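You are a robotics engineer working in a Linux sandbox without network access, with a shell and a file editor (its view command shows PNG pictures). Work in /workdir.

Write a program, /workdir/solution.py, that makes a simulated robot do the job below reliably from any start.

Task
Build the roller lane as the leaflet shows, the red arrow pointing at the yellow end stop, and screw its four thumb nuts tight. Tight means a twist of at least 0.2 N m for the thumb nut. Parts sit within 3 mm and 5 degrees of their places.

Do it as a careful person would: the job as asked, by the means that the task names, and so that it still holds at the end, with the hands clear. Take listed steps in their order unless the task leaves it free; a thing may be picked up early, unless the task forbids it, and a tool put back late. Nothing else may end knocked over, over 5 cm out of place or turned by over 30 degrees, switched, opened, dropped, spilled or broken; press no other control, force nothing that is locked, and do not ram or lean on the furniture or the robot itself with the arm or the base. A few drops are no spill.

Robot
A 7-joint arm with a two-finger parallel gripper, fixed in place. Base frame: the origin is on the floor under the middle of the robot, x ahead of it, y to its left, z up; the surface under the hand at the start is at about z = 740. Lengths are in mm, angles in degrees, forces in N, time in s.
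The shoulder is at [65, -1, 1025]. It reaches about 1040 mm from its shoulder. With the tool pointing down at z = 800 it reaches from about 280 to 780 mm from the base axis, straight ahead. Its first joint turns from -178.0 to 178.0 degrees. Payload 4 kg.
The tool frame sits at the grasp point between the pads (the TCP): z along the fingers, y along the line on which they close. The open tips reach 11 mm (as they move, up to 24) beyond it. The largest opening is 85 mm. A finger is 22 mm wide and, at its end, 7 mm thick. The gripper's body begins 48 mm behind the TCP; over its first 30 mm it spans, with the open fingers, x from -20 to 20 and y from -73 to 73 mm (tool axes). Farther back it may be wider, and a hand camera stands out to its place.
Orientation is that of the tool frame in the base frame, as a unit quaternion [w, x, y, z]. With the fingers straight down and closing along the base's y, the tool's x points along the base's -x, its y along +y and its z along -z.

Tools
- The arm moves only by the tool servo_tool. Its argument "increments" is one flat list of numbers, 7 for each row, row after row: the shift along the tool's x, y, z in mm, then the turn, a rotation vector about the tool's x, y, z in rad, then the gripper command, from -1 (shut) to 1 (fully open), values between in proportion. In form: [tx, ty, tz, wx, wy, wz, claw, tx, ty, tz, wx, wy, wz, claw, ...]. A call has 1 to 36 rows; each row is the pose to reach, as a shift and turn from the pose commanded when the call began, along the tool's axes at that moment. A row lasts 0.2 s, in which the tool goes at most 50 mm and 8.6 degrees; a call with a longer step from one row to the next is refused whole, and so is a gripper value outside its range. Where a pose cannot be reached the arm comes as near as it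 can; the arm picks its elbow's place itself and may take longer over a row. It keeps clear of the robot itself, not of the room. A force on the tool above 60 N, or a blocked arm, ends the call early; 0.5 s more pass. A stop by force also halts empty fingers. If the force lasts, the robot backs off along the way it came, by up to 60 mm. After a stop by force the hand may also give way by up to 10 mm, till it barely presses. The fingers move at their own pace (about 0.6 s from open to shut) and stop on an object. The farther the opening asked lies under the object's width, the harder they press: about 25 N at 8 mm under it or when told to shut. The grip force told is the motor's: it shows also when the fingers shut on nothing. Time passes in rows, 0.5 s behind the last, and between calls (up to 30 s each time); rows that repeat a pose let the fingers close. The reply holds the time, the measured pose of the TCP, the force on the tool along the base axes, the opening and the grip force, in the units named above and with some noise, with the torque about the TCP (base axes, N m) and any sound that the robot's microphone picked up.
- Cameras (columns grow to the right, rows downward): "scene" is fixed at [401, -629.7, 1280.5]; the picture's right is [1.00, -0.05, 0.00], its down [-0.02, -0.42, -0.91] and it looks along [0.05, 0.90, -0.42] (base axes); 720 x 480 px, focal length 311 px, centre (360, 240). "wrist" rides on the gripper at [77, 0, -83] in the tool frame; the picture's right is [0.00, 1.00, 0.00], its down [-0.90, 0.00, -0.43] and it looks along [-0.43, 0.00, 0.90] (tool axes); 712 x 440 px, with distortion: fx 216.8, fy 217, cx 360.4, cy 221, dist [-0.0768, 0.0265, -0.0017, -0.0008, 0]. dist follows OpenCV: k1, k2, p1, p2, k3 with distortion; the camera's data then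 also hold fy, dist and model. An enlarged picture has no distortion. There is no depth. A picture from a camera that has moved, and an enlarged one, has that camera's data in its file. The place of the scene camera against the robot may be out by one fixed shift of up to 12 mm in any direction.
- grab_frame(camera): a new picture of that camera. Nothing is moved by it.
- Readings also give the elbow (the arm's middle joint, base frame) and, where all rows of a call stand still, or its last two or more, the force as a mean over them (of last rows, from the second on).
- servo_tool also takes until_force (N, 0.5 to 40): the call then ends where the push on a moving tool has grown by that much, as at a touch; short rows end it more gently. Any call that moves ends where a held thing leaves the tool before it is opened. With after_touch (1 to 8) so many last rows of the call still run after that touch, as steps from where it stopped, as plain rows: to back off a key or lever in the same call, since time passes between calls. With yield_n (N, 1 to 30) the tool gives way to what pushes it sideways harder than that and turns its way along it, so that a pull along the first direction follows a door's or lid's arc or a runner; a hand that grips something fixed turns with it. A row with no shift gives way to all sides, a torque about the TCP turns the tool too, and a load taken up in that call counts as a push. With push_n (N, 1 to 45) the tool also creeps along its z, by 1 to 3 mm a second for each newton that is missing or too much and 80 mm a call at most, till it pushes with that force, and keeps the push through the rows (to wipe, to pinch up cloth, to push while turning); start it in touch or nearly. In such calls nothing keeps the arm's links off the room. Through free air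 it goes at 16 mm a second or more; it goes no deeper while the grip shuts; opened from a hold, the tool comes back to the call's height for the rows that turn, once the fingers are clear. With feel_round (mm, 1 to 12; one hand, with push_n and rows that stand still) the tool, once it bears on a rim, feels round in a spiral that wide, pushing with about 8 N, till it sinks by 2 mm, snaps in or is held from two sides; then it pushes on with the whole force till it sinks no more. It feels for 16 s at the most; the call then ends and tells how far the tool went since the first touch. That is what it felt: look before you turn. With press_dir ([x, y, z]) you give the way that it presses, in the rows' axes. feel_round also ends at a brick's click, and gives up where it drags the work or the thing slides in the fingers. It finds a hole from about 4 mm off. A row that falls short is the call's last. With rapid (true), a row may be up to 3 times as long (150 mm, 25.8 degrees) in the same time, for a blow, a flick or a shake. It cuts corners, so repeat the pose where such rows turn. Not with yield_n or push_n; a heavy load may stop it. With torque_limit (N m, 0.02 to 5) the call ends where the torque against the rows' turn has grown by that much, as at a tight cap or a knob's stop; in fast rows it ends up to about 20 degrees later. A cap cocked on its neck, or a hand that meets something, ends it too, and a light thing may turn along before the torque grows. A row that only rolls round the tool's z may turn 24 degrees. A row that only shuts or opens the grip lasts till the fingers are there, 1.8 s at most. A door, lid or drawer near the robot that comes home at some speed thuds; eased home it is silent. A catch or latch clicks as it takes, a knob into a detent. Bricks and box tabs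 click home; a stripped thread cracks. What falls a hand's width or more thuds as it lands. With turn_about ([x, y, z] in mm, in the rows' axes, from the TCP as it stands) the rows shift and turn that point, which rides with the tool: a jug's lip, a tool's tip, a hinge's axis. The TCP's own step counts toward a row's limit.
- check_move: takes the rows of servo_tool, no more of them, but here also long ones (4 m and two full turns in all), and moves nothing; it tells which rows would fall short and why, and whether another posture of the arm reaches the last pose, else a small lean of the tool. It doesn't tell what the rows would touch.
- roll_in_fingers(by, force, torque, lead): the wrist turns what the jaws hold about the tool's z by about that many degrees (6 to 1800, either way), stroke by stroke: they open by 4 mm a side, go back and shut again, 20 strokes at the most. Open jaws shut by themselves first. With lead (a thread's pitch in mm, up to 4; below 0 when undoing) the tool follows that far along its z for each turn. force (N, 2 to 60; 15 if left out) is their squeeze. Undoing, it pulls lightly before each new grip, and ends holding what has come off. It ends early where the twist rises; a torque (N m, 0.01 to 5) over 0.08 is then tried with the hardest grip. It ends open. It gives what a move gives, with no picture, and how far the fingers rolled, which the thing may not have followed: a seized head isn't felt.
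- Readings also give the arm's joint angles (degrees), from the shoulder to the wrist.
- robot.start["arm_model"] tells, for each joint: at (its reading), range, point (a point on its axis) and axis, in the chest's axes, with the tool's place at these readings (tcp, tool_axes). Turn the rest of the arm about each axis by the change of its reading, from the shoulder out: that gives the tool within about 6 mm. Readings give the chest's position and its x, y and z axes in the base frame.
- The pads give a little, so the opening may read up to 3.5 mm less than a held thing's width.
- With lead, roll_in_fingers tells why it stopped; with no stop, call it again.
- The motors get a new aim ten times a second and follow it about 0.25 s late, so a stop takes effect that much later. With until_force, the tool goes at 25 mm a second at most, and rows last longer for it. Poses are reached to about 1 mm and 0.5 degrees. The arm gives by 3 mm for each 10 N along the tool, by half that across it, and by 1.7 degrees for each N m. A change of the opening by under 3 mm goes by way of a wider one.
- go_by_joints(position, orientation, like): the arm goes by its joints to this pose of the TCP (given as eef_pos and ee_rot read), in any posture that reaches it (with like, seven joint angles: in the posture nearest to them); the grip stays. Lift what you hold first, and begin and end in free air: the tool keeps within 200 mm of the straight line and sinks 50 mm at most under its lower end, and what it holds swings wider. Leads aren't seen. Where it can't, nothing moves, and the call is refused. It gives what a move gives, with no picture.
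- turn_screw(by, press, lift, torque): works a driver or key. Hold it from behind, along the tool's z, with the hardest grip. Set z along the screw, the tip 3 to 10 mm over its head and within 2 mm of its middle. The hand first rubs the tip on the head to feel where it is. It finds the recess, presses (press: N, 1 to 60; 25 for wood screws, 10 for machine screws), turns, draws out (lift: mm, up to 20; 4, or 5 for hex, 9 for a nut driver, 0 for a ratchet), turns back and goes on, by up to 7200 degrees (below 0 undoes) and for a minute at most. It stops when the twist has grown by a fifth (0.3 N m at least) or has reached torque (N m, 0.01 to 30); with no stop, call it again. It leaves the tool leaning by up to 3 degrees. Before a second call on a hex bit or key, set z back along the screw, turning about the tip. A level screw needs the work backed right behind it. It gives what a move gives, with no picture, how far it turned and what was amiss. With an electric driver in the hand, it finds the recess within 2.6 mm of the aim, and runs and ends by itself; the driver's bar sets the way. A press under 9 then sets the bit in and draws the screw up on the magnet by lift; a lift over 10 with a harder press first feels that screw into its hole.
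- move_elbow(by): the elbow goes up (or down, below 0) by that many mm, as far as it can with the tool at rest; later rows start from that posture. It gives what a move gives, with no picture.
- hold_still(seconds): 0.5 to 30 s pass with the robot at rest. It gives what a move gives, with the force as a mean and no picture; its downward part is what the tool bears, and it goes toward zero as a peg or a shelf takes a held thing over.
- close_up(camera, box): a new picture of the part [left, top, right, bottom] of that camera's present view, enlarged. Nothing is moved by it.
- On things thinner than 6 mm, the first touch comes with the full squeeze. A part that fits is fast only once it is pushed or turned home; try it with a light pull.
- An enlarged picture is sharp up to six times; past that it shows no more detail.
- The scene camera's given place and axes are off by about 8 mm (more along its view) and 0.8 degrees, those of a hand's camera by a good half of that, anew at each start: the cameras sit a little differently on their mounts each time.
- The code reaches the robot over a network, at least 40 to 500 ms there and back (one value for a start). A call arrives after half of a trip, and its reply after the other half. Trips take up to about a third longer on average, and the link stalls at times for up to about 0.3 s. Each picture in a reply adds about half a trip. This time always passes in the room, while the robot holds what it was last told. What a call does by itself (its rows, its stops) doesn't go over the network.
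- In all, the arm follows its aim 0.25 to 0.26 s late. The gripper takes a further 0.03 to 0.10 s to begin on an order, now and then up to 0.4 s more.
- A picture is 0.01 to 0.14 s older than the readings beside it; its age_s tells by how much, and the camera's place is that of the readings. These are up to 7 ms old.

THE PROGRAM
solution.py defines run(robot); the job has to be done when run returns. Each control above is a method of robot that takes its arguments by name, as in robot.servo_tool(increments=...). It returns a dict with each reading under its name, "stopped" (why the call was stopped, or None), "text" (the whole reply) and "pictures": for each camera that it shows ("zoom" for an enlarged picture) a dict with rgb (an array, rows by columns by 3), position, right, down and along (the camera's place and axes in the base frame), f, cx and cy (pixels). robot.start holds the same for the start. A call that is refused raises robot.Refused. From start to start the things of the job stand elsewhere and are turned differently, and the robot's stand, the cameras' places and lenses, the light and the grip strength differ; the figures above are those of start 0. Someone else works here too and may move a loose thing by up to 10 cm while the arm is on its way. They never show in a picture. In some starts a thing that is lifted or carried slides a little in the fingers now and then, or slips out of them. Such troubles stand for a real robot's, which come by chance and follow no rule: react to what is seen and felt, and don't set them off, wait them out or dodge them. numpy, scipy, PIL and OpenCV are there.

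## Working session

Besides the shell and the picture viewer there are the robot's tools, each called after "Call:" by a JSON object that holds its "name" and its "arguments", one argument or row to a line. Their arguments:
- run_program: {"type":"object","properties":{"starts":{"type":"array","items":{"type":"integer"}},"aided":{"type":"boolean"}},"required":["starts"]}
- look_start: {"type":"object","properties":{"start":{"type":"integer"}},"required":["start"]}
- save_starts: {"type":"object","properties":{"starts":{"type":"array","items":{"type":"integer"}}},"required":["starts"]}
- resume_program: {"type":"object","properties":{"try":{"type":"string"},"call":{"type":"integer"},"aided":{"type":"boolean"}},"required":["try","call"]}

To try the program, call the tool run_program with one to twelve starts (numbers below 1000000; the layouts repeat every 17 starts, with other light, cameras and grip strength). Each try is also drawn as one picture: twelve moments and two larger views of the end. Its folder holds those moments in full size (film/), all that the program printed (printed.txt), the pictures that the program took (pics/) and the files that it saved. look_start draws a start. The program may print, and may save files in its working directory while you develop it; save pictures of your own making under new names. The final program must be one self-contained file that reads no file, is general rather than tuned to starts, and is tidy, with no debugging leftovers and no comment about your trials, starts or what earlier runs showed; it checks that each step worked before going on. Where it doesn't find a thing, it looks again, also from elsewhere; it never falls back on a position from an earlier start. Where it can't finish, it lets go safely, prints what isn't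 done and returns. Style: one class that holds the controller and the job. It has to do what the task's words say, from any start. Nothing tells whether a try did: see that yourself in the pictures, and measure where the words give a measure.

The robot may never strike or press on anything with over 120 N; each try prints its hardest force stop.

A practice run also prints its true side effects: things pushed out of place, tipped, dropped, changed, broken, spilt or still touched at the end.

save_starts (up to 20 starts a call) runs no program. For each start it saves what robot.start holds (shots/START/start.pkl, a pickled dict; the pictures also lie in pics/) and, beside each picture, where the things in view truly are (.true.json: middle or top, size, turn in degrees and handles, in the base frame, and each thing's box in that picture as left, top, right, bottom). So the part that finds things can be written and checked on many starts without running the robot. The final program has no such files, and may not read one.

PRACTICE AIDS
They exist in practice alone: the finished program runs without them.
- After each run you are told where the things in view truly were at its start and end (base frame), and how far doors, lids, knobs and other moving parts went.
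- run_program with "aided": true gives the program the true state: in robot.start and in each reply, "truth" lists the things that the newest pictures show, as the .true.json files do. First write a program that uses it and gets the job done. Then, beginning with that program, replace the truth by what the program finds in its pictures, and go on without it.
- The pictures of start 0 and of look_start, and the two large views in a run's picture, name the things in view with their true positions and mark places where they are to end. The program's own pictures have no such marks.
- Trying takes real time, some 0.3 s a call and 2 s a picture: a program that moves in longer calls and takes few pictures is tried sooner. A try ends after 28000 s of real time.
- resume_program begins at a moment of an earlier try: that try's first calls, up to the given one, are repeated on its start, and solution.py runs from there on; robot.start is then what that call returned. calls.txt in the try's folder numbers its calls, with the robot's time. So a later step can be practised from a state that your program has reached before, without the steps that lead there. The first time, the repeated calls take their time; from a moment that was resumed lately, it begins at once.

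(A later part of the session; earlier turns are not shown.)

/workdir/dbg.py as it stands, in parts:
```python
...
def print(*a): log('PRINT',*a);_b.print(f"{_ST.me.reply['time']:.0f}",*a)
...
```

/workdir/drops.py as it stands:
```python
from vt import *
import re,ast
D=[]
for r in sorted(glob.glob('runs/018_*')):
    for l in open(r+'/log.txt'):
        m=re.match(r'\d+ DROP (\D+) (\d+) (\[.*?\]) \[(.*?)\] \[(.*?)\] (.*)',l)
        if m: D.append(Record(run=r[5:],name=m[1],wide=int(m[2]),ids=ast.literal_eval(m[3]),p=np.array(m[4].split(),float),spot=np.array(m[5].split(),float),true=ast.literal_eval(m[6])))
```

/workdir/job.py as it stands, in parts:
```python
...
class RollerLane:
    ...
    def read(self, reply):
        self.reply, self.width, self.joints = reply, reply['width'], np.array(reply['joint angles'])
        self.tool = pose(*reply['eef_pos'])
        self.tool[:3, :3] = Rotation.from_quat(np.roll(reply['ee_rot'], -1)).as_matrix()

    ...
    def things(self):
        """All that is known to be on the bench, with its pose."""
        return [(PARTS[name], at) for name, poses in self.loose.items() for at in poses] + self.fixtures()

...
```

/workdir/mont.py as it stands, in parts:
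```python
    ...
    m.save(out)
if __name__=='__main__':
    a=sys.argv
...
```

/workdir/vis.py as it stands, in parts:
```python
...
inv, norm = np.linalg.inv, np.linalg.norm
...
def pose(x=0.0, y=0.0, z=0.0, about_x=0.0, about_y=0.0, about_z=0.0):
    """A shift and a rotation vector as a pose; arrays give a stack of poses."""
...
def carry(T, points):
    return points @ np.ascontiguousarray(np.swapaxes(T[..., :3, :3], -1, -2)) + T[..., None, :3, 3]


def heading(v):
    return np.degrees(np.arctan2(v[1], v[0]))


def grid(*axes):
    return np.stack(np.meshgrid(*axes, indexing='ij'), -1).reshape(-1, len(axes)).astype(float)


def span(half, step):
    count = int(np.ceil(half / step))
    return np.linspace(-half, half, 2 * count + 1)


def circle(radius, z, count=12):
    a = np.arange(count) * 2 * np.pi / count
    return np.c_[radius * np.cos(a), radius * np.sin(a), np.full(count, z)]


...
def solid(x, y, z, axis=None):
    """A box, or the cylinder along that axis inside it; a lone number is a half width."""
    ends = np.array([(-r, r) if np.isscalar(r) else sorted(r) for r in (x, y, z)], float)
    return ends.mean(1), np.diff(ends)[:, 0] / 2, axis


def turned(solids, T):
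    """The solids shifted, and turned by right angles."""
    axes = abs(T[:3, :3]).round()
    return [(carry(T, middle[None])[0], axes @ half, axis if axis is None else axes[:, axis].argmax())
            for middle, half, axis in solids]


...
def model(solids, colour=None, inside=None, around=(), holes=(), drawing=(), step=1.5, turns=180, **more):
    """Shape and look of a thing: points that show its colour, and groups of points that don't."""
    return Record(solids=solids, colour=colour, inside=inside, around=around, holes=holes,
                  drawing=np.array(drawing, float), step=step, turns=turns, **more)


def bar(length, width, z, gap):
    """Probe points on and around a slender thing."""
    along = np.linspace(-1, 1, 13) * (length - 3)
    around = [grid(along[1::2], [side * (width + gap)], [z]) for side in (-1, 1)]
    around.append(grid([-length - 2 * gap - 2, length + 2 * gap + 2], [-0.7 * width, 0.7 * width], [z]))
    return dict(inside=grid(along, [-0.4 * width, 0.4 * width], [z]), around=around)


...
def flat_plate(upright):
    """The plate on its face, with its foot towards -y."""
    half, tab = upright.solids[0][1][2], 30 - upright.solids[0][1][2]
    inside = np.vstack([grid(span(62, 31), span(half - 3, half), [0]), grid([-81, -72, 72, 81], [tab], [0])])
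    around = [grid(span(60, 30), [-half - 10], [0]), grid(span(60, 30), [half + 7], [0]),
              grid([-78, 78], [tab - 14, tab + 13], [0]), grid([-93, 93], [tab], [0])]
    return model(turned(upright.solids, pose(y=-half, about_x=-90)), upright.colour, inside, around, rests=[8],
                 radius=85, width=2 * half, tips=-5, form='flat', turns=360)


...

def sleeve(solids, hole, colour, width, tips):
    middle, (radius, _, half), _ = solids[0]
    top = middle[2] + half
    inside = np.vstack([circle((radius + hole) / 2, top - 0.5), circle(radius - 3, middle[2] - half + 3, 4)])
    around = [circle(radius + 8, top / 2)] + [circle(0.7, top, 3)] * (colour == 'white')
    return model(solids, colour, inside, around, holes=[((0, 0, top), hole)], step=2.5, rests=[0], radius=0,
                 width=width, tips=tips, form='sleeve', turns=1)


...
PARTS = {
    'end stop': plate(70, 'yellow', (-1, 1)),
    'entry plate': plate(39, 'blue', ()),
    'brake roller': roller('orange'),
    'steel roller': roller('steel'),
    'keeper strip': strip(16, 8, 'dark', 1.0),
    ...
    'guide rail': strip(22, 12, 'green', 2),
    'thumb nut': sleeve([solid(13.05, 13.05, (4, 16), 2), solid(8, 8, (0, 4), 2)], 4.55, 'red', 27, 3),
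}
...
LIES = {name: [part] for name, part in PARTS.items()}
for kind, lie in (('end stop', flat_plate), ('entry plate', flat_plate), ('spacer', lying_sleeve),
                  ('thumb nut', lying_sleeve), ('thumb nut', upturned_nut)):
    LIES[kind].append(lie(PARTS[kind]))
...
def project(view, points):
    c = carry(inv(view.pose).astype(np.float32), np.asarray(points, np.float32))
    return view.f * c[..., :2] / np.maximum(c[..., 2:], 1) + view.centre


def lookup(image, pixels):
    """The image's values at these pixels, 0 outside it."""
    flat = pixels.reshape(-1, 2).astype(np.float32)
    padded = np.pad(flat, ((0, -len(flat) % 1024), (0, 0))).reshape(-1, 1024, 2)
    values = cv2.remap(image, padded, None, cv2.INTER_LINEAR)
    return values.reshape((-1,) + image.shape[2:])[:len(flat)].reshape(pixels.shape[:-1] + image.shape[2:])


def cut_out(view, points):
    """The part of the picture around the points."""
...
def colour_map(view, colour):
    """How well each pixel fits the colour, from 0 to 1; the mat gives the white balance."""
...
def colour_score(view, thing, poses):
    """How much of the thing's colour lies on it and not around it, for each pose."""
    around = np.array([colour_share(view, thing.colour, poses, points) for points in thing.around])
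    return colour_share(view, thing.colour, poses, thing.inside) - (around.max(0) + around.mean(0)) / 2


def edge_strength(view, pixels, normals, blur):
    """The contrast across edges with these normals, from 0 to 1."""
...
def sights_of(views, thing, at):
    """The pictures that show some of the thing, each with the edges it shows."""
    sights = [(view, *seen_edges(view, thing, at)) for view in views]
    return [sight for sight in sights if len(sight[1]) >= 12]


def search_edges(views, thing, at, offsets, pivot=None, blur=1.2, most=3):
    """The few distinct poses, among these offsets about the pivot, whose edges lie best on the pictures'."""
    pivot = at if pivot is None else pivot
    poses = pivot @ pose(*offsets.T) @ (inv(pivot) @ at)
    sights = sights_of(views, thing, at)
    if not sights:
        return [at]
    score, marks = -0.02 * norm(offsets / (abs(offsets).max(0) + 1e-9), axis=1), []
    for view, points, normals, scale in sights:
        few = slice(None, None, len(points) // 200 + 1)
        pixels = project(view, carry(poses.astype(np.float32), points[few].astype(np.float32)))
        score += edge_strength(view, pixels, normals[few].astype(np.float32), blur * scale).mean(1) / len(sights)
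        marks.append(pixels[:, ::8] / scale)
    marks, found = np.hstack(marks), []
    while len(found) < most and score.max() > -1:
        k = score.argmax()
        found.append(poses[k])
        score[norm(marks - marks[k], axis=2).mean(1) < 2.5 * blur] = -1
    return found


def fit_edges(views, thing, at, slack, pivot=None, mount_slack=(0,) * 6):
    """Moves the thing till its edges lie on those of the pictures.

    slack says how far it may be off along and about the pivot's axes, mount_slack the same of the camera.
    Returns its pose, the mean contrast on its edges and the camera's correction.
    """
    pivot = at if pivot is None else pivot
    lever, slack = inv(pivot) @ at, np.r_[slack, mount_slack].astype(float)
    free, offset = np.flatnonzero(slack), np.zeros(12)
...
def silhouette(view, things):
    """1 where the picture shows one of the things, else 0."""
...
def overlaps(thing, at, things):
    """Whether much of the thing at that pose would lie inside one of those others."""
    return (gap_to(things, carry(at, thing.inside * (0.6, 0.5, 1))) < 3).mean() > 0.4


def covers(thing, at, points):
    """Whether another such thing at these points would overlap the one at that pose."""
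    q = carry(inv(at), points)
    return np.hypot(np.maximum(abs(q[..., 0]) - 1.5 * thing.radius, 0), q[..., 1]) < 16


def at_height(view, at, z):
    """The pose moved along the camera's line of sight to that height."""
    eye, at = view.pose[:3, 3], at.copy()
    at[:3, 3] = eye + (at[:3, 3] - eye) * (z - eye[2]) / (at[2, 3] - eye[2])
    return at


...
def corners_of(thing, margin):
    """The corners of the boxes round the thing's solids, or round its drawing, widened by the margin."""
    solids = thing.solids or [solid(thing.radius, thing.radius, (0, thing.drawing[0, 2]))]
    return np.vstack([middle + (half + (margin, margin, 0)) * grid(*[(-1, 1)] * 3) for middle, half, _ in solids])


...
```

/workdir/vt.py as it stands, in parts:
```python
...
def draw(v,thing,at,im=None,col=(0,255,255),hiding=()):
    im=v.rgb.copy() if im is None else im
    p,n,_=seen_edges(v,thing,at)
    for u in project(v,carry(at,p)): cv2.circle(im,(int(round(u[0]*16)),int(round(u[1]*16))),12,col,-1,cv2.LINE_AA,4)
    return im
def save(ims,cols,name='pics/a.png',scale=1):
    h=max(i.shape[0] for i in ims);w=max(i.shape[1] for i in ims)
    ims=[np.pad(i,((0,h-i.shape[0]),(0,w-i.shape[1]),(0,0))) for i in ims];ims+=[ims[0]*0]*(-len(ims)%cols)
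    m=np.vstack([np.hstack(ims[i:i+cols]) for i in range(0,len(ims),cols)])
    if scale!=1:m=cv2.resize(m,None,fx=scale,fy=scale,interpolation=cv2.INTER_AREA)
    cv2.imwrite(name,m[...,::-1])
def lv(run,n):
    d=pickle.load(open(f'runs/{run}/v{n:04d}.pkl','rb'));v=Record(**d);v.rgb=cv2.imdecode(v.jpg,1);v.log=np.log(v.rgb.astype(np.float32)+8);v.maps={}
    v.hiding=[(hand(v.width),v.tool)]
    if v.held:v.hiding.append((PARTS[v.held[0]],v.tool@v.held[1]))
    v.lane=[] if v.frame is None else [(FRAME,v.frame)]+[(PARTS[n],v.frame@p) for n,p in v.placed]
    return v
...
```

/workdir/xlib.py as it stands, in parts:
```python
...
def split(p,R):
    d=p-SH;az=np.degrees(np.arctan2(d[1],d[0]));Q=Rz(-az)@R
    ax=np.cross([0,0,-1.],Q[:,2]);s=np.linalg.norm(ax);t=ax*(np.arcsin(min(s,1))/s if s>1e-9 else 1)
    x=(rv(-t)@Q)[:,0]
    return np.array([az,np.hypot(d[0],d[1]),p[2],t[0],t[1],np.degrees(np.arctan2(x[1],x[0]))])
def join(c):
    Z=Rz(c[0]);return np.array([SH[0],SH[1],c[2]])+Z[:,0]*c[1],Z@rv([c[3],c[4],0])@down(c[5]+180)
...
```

View /workdir/pics/a.png

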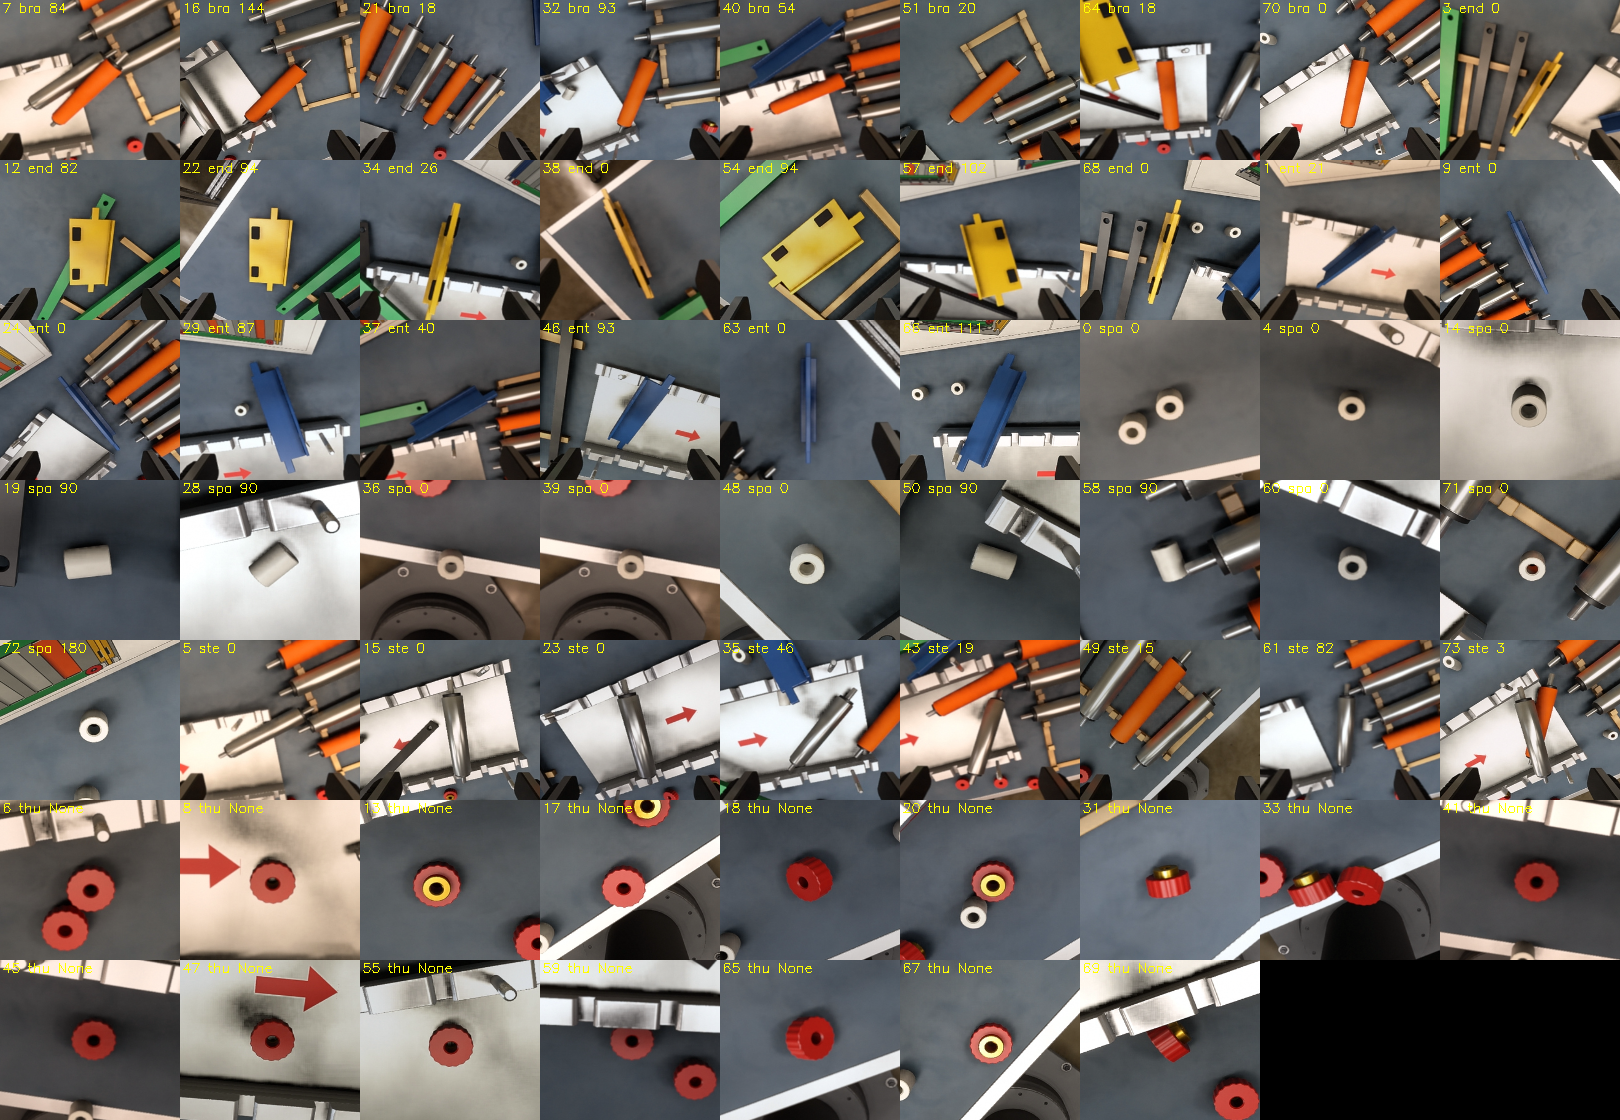

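```bash
cd /workdir && python - <<'E'
s=open('vis.py').read()
old=s[s.index("def search_edges("):s.index("def fit_edges(")]
new='''def edge_score(sights, poses, blur, most=200):
    """How well the thing's edges lie on those of the pictures, for each pose."""
    score = np.zeros(len(poses))
    for view, points, normals, scale in sights:
        few = slice(None, None, len(points) // most + 1)
        pixels = project(view, carry(poses.astype(np.float32), points[few].astype(np.float32)))
        score += edge_strength(view, pixels, normals[few].astype(np.float32), blur * scale).mean(1) / len(sights)
    return score


'''+old
open('vis.py','w').write(s.replace(old,new))
E
cat > sk.py <<'E'
from drops import *
def likeness(views,thing,at,poses,blur):
    return edge_score(sights_of(views,thing,at),poses,blur,60)+0.3*np.mean([colour_score(v,thing,poses) for v in views],0)
def hunches(view,thing,spots,known,most):
    step=4 if thing.radius>30 else 2.5
    image=colour_map(view,thing.colour)*(1-silhouette(view,known))
    core=thing.inside[np.argsort(norm(thing.inside[:,:2],axis=1))[:4]]
    spots=spots[sum(lookup(image,project(view,spots+p)) for p in core)>1.2]
    if not len(spots):return []
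    turn=np.clip(np.degrees(14/max(thing.radius,1)),4,15)
    turns=np.arange(0,thing.turns,turn)
    bare=Record(**vars(view)|dict(hiding=[]))
    mid=np.r_[view.pose[:2,3],spots[:,2].mean()]
    scores=np.array([likeness([bare],thing,pose(*mid,0,0,a),pose(*spots.T,0,0,a),0.6*step) for a in turns])
    best,angles=scores.max(0),turns[scores.argmax(0)]
    px=project(view,spots);found=[]
    while len(found)<most and best.max()>0.2:
        k=best.argmax();at=pose(*spots[k],0,0,angles[k]);found.append((best[k],at))
        best[covers(thing,at,np.array([at_height(view,pose(*s),at[2,3])[:3,3] for s in spots]) if 0 else view.pose[:3,3]+(spots-view.pose[:3,3])*((at[2,3]-view.pose[2,3])/(spots[:,2]-view.pose[2,3]))[:,None])]=0
    return found
def known_of(d,v):
    K=[]
    for x in (v.truth['things'] if isinstance(v.truth,dict) else v.truth):
        n=x['name']
        if n in PARTS and n==d.name and norm(np.array(x['centre'][:2])-d.spot)>3:
            P=PARTS[n];lo=np.min([m-h for m,h,_ in P.solids],0);hi=np.max([m+h for m,h,_ in P.solids],0)
            K.append((P,pose(*x['centre'],about_z=x['yaw']+90*(P.form in('roller','plate')))@pose(z=-(lo+hi)[2]/2)))
    return K
def A(k):
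    d=D[k];v=lv(d.run,d.wide);t=time.time();out=[]
    for i,lie in enumerate(LIES[d.name]):
        step=4 if lie.radius>30 else 2.5
        spots=np.r_[d.p[:2],v.table+lie.rests[-1]]+grid(span(160,step),span(160,step),[0,40])
        out+=[(s,i,at) for s,at in hunches(v,lie,spots,known_of(d,v),6)]
    out.sort(key=lambda o:-o[0])
    z=d.true[0][2] if d.true else 748
    u=project(v,np.r_[d.spot,z][None])[0]
    hit=[j for j,(s,i,at) in enumerate(out) if covers(LIES[d.name][i],at_height(v,at,z),np.r_[d.spot,z][None])[0] or norm(at_height(v,at,z)[:2,3]-d.spot)<25]
    miss=[s for j,(s,i,at) in enumerate(out) if j not in hit]
    return f"{k} {d.name[:3]} far{norm(d.p[:2]-d.spot):.0f} r{hit[:1]} {out[hit[0]][0] if hit else 0:.2f}/{max(miss,default=0):.2f} {time.time()-t:.0f}s"
if __name__=='__main__':
    from multiprocessing import Pool
    with Pool(2) as p: print(' | '.join(p.map(A,sorted(range(len(D)),key=lambda k:D[k].name))))
E
time python sk.py
```

```text
7 bra far35 r[0] 0.73/0.22 0s | 16 bra far45 r[0] 0.75/0.37 0s | 21 bra far24 r[0] 0.77/0.34 0s | 32 bra far30 r[0] 0.86/0.22 0s | 40 bra far73 r[0] 0.73/0.20 0s | 51 bra far14 r[0] 0.83/0.36 0s | 64 bra far2 r[0] 0.75/0.22 0s | 70 bra far9 r[0] 0.76/0.24 0s | 3 end far21 r[0] 0.83/0.27 0s | 12 end far59 r[0] 0.85/0.55 1s | 22 end far81 r[0] 0.84/0.47 0s | 34 end far44 r[0] 0.79/0.31 0s | 38 end far17 r[0] 0.69/0.28 0s | 54 end far92 r[0] 0.53/0.44 0s | 57 end far54 r[0] 0.70/0.51 0s | 68 end far9 r[0] 0.88/0.28 0s | 1 ent far31 r[0] 0.70/0.26 0s | 9 ent far6 r[0] 0.48/0.00 0s | 24 ent far41 r[0] 0.64/0.34 0s | 29 ent far22 r[0] 0.73/0.52 0s | 37 ent far28 r[0] 0.60/0.21 0s | 46 ent far36 r[0] 0.55/0.23 0s | 63 ent far27 r[0] 0.57/0.00 0s | 66 ent far52 r[0] 0.65/0.26 0s | 2 gui far4 r[1] 0.78/0.82 0s | 10 gui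 far52 r[1] 0.70/0.93 0s | 25 gui far53 r[0] 0.72/0.35 0s | 30 gui far9 r[0] 0.57/0.38 0s | 44 gui far47 r[0] 0.69/0.38 0s | 52 gui far25 r[0] 0.72/0.35 0s | 62 gui far18 r[0] 0.57/0.51 0s | 11 kee far11 r[0] 0.60/0.43 1s | 26 kee far31 r[1] 0.59/0.71 1s | 27 kee far24 r[0] 0.57/0.49 0s | 42 kee far9 r[0] 0.59/0.43 0s | 53 kee far46 r[0] 0.57/0.52 0s | 56 kee far21 r[0] 0.72/0.69 0s | 0 spa far19 r[0] 1.04/0.68 1s | 4 spa far19 r[0] 1.05/0.70 1s | 14 spa far75 r[0] 0.83/0.70 1s | 19 spa far13 r[0] 1.04/0.71 1s | 28 spa far42 r[] 0.00/0.84 1s | 36 spa far87 r[0] 0.83/0.67 1s | 39 spa far200 r[] 0.00/0.76 1s | 48 spa far37 r[0] 1.10/0.59 0s | 50 spa far29 r[0] 0.97/0.67 1s | 58 spa far297 r[] 0.00/0.78 1s | 60 spa far31 r[0] 1.12/0.67 1s | 71 spa far124 r[0] 1.11/0.87 1s | 72 spa far133 r[0] 1.11/0.83 1s | 5 ste far60 r[0] 0.46/0.40 0s | 15 ste far7 r[3] 0.45/0.49 0s | 23 ste far15 r[2] 0.46/0.47 0s | 35 ste far34 r[1] 0.50/0.55 0s | 43 ste far8 r[] 0.00/0.49 1s | 49 ste far30 r[1] 0.41/0.45 0s | 61 ste far24 r[1] 0.45/0.48 0s | 73 ste far17 r[1] 0.47/0.48 1s | 6 thu far40 r[2] 1.04/1.09 0s | 8 thu far24 r[2] 0.92/1.03 0s | 13 thu far91 r[1] 1.05/1.13 0s | 17 thu far57 r[1] 1.07/1.14 0s | 18 thu far21 r[1] 0.98/1.13 0s | 20 thu far49 r[2] 1.07/1.12 0s | 31 thu far171 r[9] 0.71/1.08 0s | 33 thu far104 r[2] 0.74/1.06 0s | 41 thu far19 r[1] 1.08/1.09 0s | 45 thu far145 r[0] 1.11/1.10 0s | 47 thu far66 r[3] 0.98/1.11 0s | 55 thu far13 r[3] 0.94/1.11 0s | 59 thu far11 r[2] 1.02/1.10 0s | 65 thu far14 r[3] 0.89/1.07 0s | 67 thu far18 r[1] 1.07/1.11 0s | 69 thu far102 r[2] 0.83/1.12 0s
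real	0m15.203s
user	0m28.589s
sys	0m0.614s
```

```bash
cd /workdir && cat >> vis.py <<'E'


def likeness(views, thing, at, poses, blur):
    """How well the thing's edges and colour fit the pictures, for each of these poses near the given one."""
    colour = np.mean([colour_score(view, thing, poses) for view in views], 0)
    return edge_score(sights_of(views, thing, at), poses, blur, 60) + 0.3 * colour


def hunches(view, thing, around, half, known, most=8):
    """Rough poses, up to so far from a spot on the table, where the picture may show the thing at some height."""
    step, eye = 4 if thing.radius > 30 else 2.5, view.pose[:3, 3]
    spots = around + grid(span(half, step), span(half, step), [thing.rests[-1], thing.rests[-1] + 40])
    image = colour_map(view, thing.colour) * (1 - silhouette(view, known))
    core = thing.inside[np.argsort(norm(thing.inside[:, :2], axis=1))[:4]]
    spots = spots[sum(lookup(image, project(view, spots + point)) for point in core) > 1.2]
    if not len(spots):
        return []
    turns = np.arange(0, thing.turns, np.clip(np.degrees(14 / max(thing.radius, 1)), 4, 15))
    whole = [Record(**vars(view) | dict(hiding=[]))]
    scores = np.array([likeness(whole, thing, pose(*around, 0, 0, turn), pose(*spots.T, 0, 0, turn), 0.6 * step)
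                       for turn in turns])
    best, found = scores.max(0), []
    while len(found) < most and best.max() > 0.25:
        k = best.argmax()
        found.append(pose(*spots[k], 0, 0, turns[scores[:, k].argmax()]))
        level = eye + (spots - eye) * (spots[k, 2] - eye[2]) / (spots[:, 2:] - eye[2])
        best[covers(thing, found[-1], level)] = 0
    return found


def home_in(views, thing, at, table):
    """The exact pose of a thing that the first picture shows about there, at any height and somewhat tilted."""
    chance = np.random.default_rng(0)
    tilt = np.clip(1200 / max(thing.radius, 1), 0, 25)
    spread = np.array([3 + thing.radius / 8, 4, 3, 22 * (thing.form != 'roller'), tilt, tilt / 3 * bool(thing.radius)])
    poses = np.array([at_height(views[0], at, table + thing.rests[-1] + z) for z in range(0, 100, 4)])
    for share in np.geomspace(1, 0.12, 7):
        poses = poses[chance.integers(len(poses), size=3000)] @ pose(*(chance.normal(size=(3000, 6)) * spread * share).T)
        score = likeness(views, thing, at, poses, 0.6 + 2.4 * share)
        poses = poses[np.argsort(-score)[:int(60 * share)]]
        at = poses[0]
    slack = [2, 2, 2, 3 * (thing.form != 'roller'), 3, bool(thing.radius)]
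    at, contrast, _ = fit_edges(views, thing, at, slack)
    colour = float(np.mean([colour_score(view, thing, at) for view in views]))
    return Record(thing=thing, at=at, contrast=contrast, colour=colour, score=contrast + 0.15 * colour)
E
cat > sk2.py <<'E'
from sk import *
from vis import hunches
def mid(thing,at):
    lo=np.min([m-h for m,h,_ in thing.solids],0);hi=np.max([m+h for m,h,_ in thing.solids],0);return carry(at,((lo+hi)/2)[None])[0]
def B(k):
    d=D[k];V=[lv(d.run,d.ids[i]) for i in (1,0,2)];t=time.time();v=V[0]
    for w in V:w.hiding+=w.lane
    K=known_of(d,v);out=[]
    for i,lie in enumerate(LIES[d.name]):
        for g in hunches(v,lie,np.r_[d.spot,v.table],20 if d.name=='thumb nut' else 40,K,4):
            f=home_in(V,lie,g,v.table);f.i=i
            if not overlaps(lie,f.at,K+v.lane):out.append(f)
    out.sort(key=lambda f:-f.score)
    if not out:return f'{k} {d.name[:3]} none',v.rgb[:160,:180]
    f=out[0];e=(mid(f.thing,f.at)-d.true[0]).round() if d.true else f.at[2,3].round()-740
    other=[o.score for o in out if o.i!=f.i or norm(o.at[:3,3]-f.at[:3,3])>8]
    r=max(PARTS[d.name].radius+15,30);c=cut_out(V[1],f.at[:3,3]+grid([-r,r],[-r,r],[0]))
    im=cv2.resize(draw(c,f.thing,f.at),(180,160),interpolation=cv2.INTER_AREA);cv2.putText(im,f"{k} L{f.i} {f.contrast:.2f}",(2,12),0,.45,(255,255,0),1)
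    bad=d.true and norm(e)>2.5
    return f"{k} {d.name[:3]} L{f.i} {f.contrast:.2f} c{f.colour:.1f} o{max(other,default=0)-f.score:.2f} t{np.degrees(np.arccos(f.at[2,2])):.0f}/{d.true and d.true[2]} {('BAD',e) if bad else '' if d.true else e}",im
if __name__=='__main__':
    from multiprocessing import Pool
    ks=[int(a) for a in sys.argv[1:]] or sorted(range(len(D)),key=lambda k:D[k].name)
    with Pool(2) as p: R=p.map(B,ks)
    print(' | '.join(' '.join(r[0].split()) for r in R));save([r[1] for r in R],9)
E
time python sk2.py
```

```text
7 bra L0 0.69 c0.9 o-0.42 t13/84 | 16 bra L0 0.66 c1.0 o-0.37 t2/144 | 21 bra L0 0.70 c1.0 o-0.40 t1/18 | 32 bra L0 0.68 c1.0 o-0.83 t1/93 ('BAD', array([-1., 0., -3.])) | 40 bra L0 0.70 c1.0 o-0.43 t0/54 ('BAD', array([-1., -0., -3.])) | 51 bra L0 0.67 c0.9 o-0.32 t9/20 | 64 bra L0 0.65 c1.0 o-0.41 t2/18 | 70 bra L0 0.73 c1.0 o-0.48 t7/0 | 3 end L0 0.73 c0.9 o-0.27 t0/0 | 12 end L1 0.83 c1.0 o-0.07 t5/82 | 22 end L1 0.82 c0.9 o-0.34 t5/94 | 34 end L0 0.73 c1.0 o-0.12 t26/26 | 38 end L0 0.70 c0.8 o-0.25 t1/0 | 54 end L1 0.81 c0.8 o-0.32 t5/94 | 57 end L1 0.75 c1.0 o-0.29 t29/102 | 68 end L0 0.77 c1.0 o-0.12 t0/0 | 1 ent L0 0.66 c1.0 o-0.15 t21/21 | 9 ent L0 0.68 c0.7 o-0.30 t1/0 | 24 ent L0 0.70 c0.7 o-0.29 t1/0 | 29 ent L1 0.68 c1.0 o-0.07 t20/87 | 37 ent L0 0.63 c1.0 o-0.07 t34/40 | 46 ent L1 0.72 c0.9 o-0.08 t14/93 | 63 ent L0 0.61 c0.8 o-0.28 t1/0 | 66 ent L1 0.71 c1.0 o-0.12 t29/111 | 2 gui L0 0.79 c1.0 o-0.04 t3/0 | 10 gui L0 0.82 c1.0 o-0.30 t4/180 | 25 gui L0 0.79 c1.0 o-0.94 t10/170 | 30 gui L0 0.80 c1.0 o-0.95 t5/3 | 44 gui L0 0.81 c1.0 o-0.96 t7/0 | 52 gui L0 0.55 c0.8 o-0.66 t6/105 ('BAD', array([-11., 7., -6.])) | 62 gui L0 0.73 c1.0 o-0.88 t13/10 | 11 kee L0 0.72 c0.7 o-0.20 t13/19 | 26 kee L0 0.73 c0.9 o-0.47 t34/36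 | 27 kee L0 0.67 c0.8 o-0.80 t8/9 | 42 kee L0 0.67 c0.9 o-0.81 t8/3 | 53 kee L0 0.74 c0.9 o-0.87 t5/180 | 56 kee L0 0.60 c0.7 o-0.70 t10/111 ('BAD', array([ 2., -1., 2.])) | 0 spa L0 0.79 c0.9 o-0.08 t2/0 | 4 spa L0 0.77 c0.8 o-0.12 t2/0 | 14 spa L0 0.77 c0.2 o-0.79 t1/0 | 19 spa L1 0.80 c1.0 o-0.47 t5/90 | 28 spa L1 0.41 c0.5 o-0.05 t84/90 ('BAD', array([ 30., -14., 35.])) | 36 spa L0 0.66 c0.8 o-0.00 t15/0 ('BAD', array([-3., 1., -0.])) | 39 spa L0 0.67 c0.8 o-0.34 t14/0 ('BAD', array([-3., 1., 0.])) | 48 spa L0 0.81 c0.9 o-0.21 t0/0 | 50 spa L1 0.79 c1.0 o-0.43 t24/90 | 58 spa L1 0.73 c0.9 o-0.45 t26/90 | 60 spa L0 0.80 c0.9 o-0.10 t0/0 | 71 spa L0 0.82 c0.8 o-0.09 t1/0 | 72 spa L0 0.82 c0.9 o-0.10 t2/180 | 5 ste L0 0.61 c0.4 o-0.27 t0/0 ('BAD', array([-1., 0., -3.])) | 15 ste L0 0.67 c0.0 o-0.15 t1/0 | 23 ste L0 0.68 c0.0 o-0.26 t1/0 | 35 ste L0 0.65 c0.0 o-0.17 t1/46 | 43 ste L0 0.50 c-0.1 o-0.03 t11/19 ('BAD', array([ 16., 16., -19.])) | 49 ste L0 0.60 c0.4 o-0.16 t0/15 ('BAD', array([-1., 0., -3.])) | 61 ste L0 0.52 c0.7 o-0.30 t3/82 | 73 ste L0 0.69 c0.2 o-0.20 t2/3 | 6 thu L0 0.78 c0.8 o-0.03 t11/None 2.0 | 8 thu L0 0.81 c1.0 o-0.23 t3/None 6.0 | 13 thu L2 0.83 c1.0 o-0.13 t2/None 0.0 | 17 thu L0 0.81 c1.0 o-0.25 t2/None 2.0 | 18 thu L0 0.76 c0.9 o-0.19 t41/None 6.0 | 20 thu L2 0.84 c1.0 o-0.12 t2/None 1.0 | 31 thu L1 0.68 c1.0 o-0.26 t5/None 14.0 | 33 thu L0 0.57 c0.9 o-0.01 t5/None 2.0 | 41 thu L0 0.78 c1.0 o-0.22 t9/None 2.0 | 45 thu L0 0.77 c1.0 o-0.21 t8/None 1.0 | 47 thu L0 0.84 c1.0 o-0.21 t1/None 7.0 | 55 thu L0 0.83 c1.0 o-0.25 t3/None 6.0 | 59 thu L0 0.74 c0.9 o-0.21 t8/None 1.0 | 65 thu L0 0.72 c0.9 o-0.15 t43/None 6.0 | 67 thu L2 0.83 c1.0 o-0.10 t1/None 1.0 | 69 thu L1 0.55 c0.8 o-0.09 t29/None 13.0
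real	1m21.842s
user	2m34.894s
sys	0m1.446s
```

View /workdir/pics/a.png

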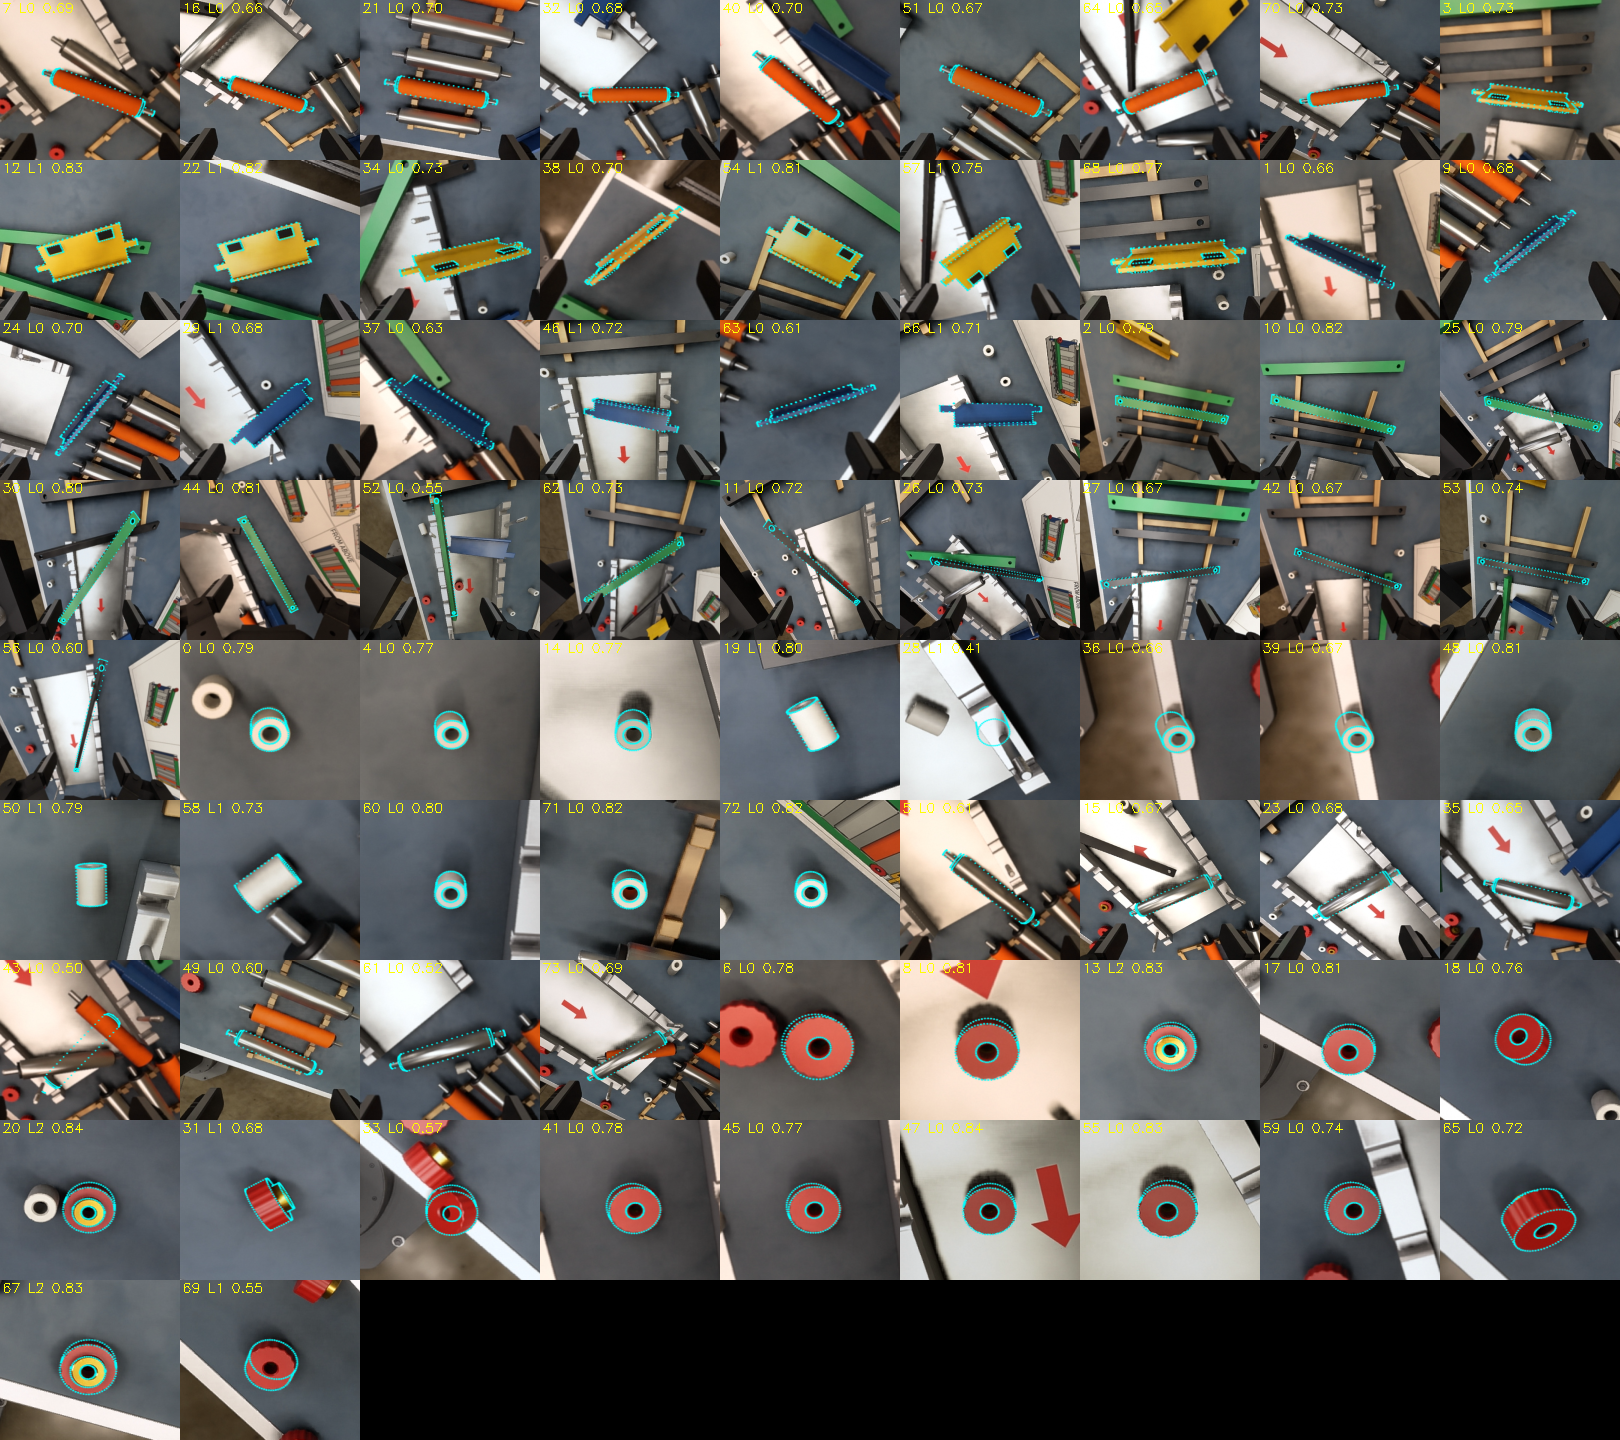

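```bash
cd /workdir && python - <<'E'
s=open('vis.py').read()
def rep(a,b):
    global s
    assert s.count(a)==1,(s.count(a),a)
    s=s.replace(a,b)
rep('''    return model(turned(upright.solids, pose(y=-half, about_x=-90)), upright.colour, inside, around, rests=[8],
                 radius=85, width=2 * half, tips=-5, form='flat', turns=360)
''','''    solids = turned(upright.solids, pose(y=-half, about_x=-90))
    return model(solids, upright.colour, inside, around, rests=[8], radius=85, width=2 * half, tips=-5,
                 form='on side', ridge=solids[1], turns=360)
''')
rep('''def sleeve(solids,''','''def strip_on_edge(upright):
    _, (length, height, width), _ = upright.solids[0]
    ridge = solid(length, width, height)
    return model([ridge], upright.colour, **bar(length, width, 0, 9), step=2, rests=[height], radius=length,
                 width=2 * width, tips=3 - height, form='on side', ridge=ridge)


def sleeve(solids,''')
rep("""                  ('thumb nut', lying_sleeve), ('thumb nut', upturned_nut)):""","""                  ('thumb nut', lying_sleeve), ('thumb nut', upturned_nut), ('keeper strip', strip_on_edge),
                  ('guide rail', strip_on_edge)):""")
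# search_edges through edge_score
old=s[s.index("    score, marks = -0.02"):s.index("    while len(found) < most and score.max() > -1:")]
rep(old,'''    score = edge_score(sights, poses, blur) - 0.02 * norm(offsets / (abs(offsets).max(0) + 1e-9), axis=1)
    marks, found = np.hstack([project(view, carry(poses, points[::len(points) // 20 + 1])) / scale
                              for view, points, _, scale in sights]), []
''')
old=s[s.index("def home_in("):]
rep(old,'''def home_in(views, thing, at, table):
    """The exact pose of a thing that the first picture shows about there, at any height and somewhat tilted."""
    chance, tilt = np.random.default_rng(0), np.clip(1200 / max(thing.radius, 1), 0, 25)
    may_lean = thing.form not in ('roller', 'lying')
    spread = np.array([3 + thing.radius / 8, 4, 3, 22 * may_lean, tilt, tilt / 3 * bool(thing.radius)])
    poses = np.array([at_height(views[0], at, table + thing.rests[-1] + z) for z in range(0, 100, 4)])
    for share in np.geomspace(1, 0.12, 7):
        poses = chance.choice(poses, 3000) @ pose(*(chance.normal(size=(3000, 6)) * spread * share).T)
        poses = poses[np.argsort(-likeness(views, thing, at, poses, 0.6 + 2.4 * share))[:int(60 * share)]]
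        at = poses[0]
    at, contrast, _ = fit_edges(views, thing, at, [2, 2, 2, 3 * may_lean, 3, bool(thing.radius)])
    if not may_lean:
        at = at @ pose(about_x=-np.degrees(np.arctan2(at[2, 1], at[2, 2])))
    colour = float(np.mean([colour_score(view, thing, at) for view in views]))
    return Record(thing=thing, at=at, contrast=contrast, colour=colour, score=contrast + 0.15 * colour)


def fallen_parts(views, name, around, half, known):
    """Such parts, however they lie, within so far of a spot on the table and beside the known things."""
    alike = [(thing, at) for thing, at in known if thing is PARTS[name]]
    found = []
    for lie in LIES[name]:
        for at in hunches(views[0], lie, around, half, alike, 12 if lie.colour == 'steel' else 5):
            tilts = circle(40, 0, 5) if lie is PARTS['thumb nut'] else []
            found += [home_in(views, lie, at @ pose(0, 0, 0, *tilt), around[2]) for tilt in [(0, 0, 0), *tilts]]
    return [seen for seen in found if seen.at[2, 2] > 0.4 and not overlaps(seen.thing, seen.at, known)]


def level(at):
    """The pose without its tilt."""
    return pose(*at[:3, 3], about_z=heading(at[:, 0]))


def at_rest(thing, at, table):
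    """The pose made exact if the thing lies level on the table or in a rack, else None."""
    points = corners_of(thing, 0)
    for rest in thing.rests:
        exact = level(at)
        exact[2, 3] = table + rest
        allowed = 8 if thing.form == 'on side' else 5.5
        if abs(at[2, 3] - exact[2, 3]) < 3.5 and abs(carry(at, points) - carry(exact, points))[:, 2].max() < allowed:
            return exact
    return None
''')
open('vis.py','w').write(s)
E
python - <<'E'
s=open('/workdir/sk2.py').read()
a=s.index("    for i,lie in enumerate(LIES");b=s.index("    out.sort")
s=s[:a]+"""    out=fallen_parts(V,d.name,np.r_[d.spot,v.table],20,K+v.lane)
    for f in out:f.i=[l is f.thing for l in LIES[d.name]].index(True)
"""+s[b:]
s=s.replace("{f.contrast:.2f} c{f.colour:.1f}","{f.score:.2f}{' R'*(at_rest(f.thing,f.at,v.table) is not None)}")
open('/workdir/sk2.py','w').write(s)
E
cd /workdir; time python sk2.py
```

```text
7 bra L0 0.83 o-0.83 t13/84 | 16 bra L0 0.81 R o-0.81 t2/144 | 21 bra L0 0.84 R o-0.84 t1/18 | 32 bra L0 0.83 R o-0.83 t1/93 ('BAD', array([-1., 0., -3.])) | 40 bra L0 0.85 R o-0.85 t0/54 ('BAD', array([-1., -0., -3.])) | 51 bra L0 0.81 o-0.36 t6/20 | 64 bra L0 0.80 o-0.80 t2/18 | 70 bra L0 0.86 R o-0.86 t1/0 | 3 end L0 0.86 R o-0.41 t0/0 | 12 end L1 0.98 o-0.49 t5/82 | 22 end L1 0.95 R o-0.45 t5/94 | 34 end L0 0.88 o-0.88 t26/26 | 38 end L0 0.83 R o-0.83 t1/0 | 54 end L1 0.94 R o-0.39 t5/94 | 57 end L1 0.90 o-0.39 t29/102 | 68 end L0 0.91 R o-0.91 t0/0 | 1 ent L0 0.81 o-0.27 t21/21 | 9 ent L0 0.79 R o-0.30 t1/0 | 24 ent L0 0.80 R o-0.29 t1/0 | 29 ent L1 0.82 o-0.26 t20/87 | 37 ent L0 0.78 o-0.07 t34/40 | 46 ent L1 0.86 o-0.19 t14/93 | 63 ent L0 0.73 R o-0.27 t1/0 | 66 ent L1 0.85 o-0.28 t29/111 | 2 gui L0 0.94 R o-0.37 t3/0 | 10 gui L0 0.97 R o-0.41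 t4/180 | 25 gui L0 0.94 o-0.34 t11/170 | 30 gui L0 0.95 o-0.43 t5/3 | 44 gui L0 0.96 R o-0.38 t7/0 | 52 gui L1 0.95 o-0.17 t14/105 | 62 gui L0 0.88 o-0.32 t13/10 | 11 kee L0 0.82 o-0.40 t13/19 | 26 kee L0 0.86 o-0.12 t34/36 | 27 kee L0 0.80 o-0.27 t8/9 | 42 kee L0 0.82 o-0.28 t4/3 | 53 kee L0 0.87 R o-0.31 t5/180 | 56 kee L1 0.88 o-0.14 t16/111 | 0 spa L0 0.92 R o-0.92 t2/0 | 4 spa L0 0.89 R o-0.89 t2/0 | 14 spa L0 0.79 o-0.55 t1/0 | 19 spa L1 0.95 R o-0.47 t0/90 | 28 spa L1 0.66 o-0.66 t2/90 | 36 spa L0 0.78 R o-0.00 t15/0 ('BAD', array([-3., 1., -0.])) | 39 spa L0 0.79 R o-0.34 t14/0 ('BAD', array([-3., 1., 0.])) | 48 spa L0 0.95 R o-0.66 t0/0 | 50 spa L1 0.93 R o-0.43 t1/90 | 58 spa L1 0.88 R o-0.48 t5/90 | 60 spa L0 0.93 R o-0.93 t0/0 | 71 spa L0 0.95 R o-0.36 t1/0 | 72 spa L0 0.95 R o-0.48 t2/180 | 5 ste L0 0.68 R o-0.34 t0/0 ('BAD', array([-1., 0., -3.])) | 15 ste L0 0.68 o-0.18 t1/0 | 23 ste L0 0.68 o-0.19 t1/0 | 35 ste L0 0.65 R o-0.23 t1/46 | 43 ste L0 0.48 o-0.00 t14/19 ('BAD', array([ 23., -19., -27.])) | 49 ste L0 0.66 R o-0.17 t0/15 ('BAD', array([-1., 0., -3.])) | 61 ste L0 0.63 R o-0.23 t3/82 | 73 ste L0 0.71 o-0.20 t2/3 | 6 thu L0 0.93 R o-0.04 t7/None 2.0 | 8 thu L0 0.97 o-0.22 t1/None 6.0 | 13 thu L2 0.98 R o-0.12 t2/None 0.0 | 17 thu L0 0.96 R o-0.21 t1/None 2.0 | 18 thu L0 0.89 o-0.19 t41/None 6.0 | 20 thu L2 0.99 R o-0.12 t2/None 1.0 | 31 thu L1 0.82 R o-0.25 t1/None 14.0 | 33 thu L0 0.83 o-0.12 t43/None 6.0 | 41 thu L0 0.93 R o-0.20 t8/None 2.0 | 45 thu L0 0.92 R o-0.20 t8/None 1.0 | 47 thu L0 0.99 o-0.30 t1/None 7.0 | 55 thu L0 0.99 o-0.26 t2/None 6.0 | 59 thu L0 0.90 R o-0.23 t4/None 1.0 | 65 thu L0 0.86 o-0.15 t43/None 6.0 | 67 thu L2 0.98 R o-0.10 t1/None 1.0 | 69 thu L1 0.69 R o-0.12 t26/None 13.0
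real	1m31.493s
user	2m53.439s
sys	0m1.628s
```

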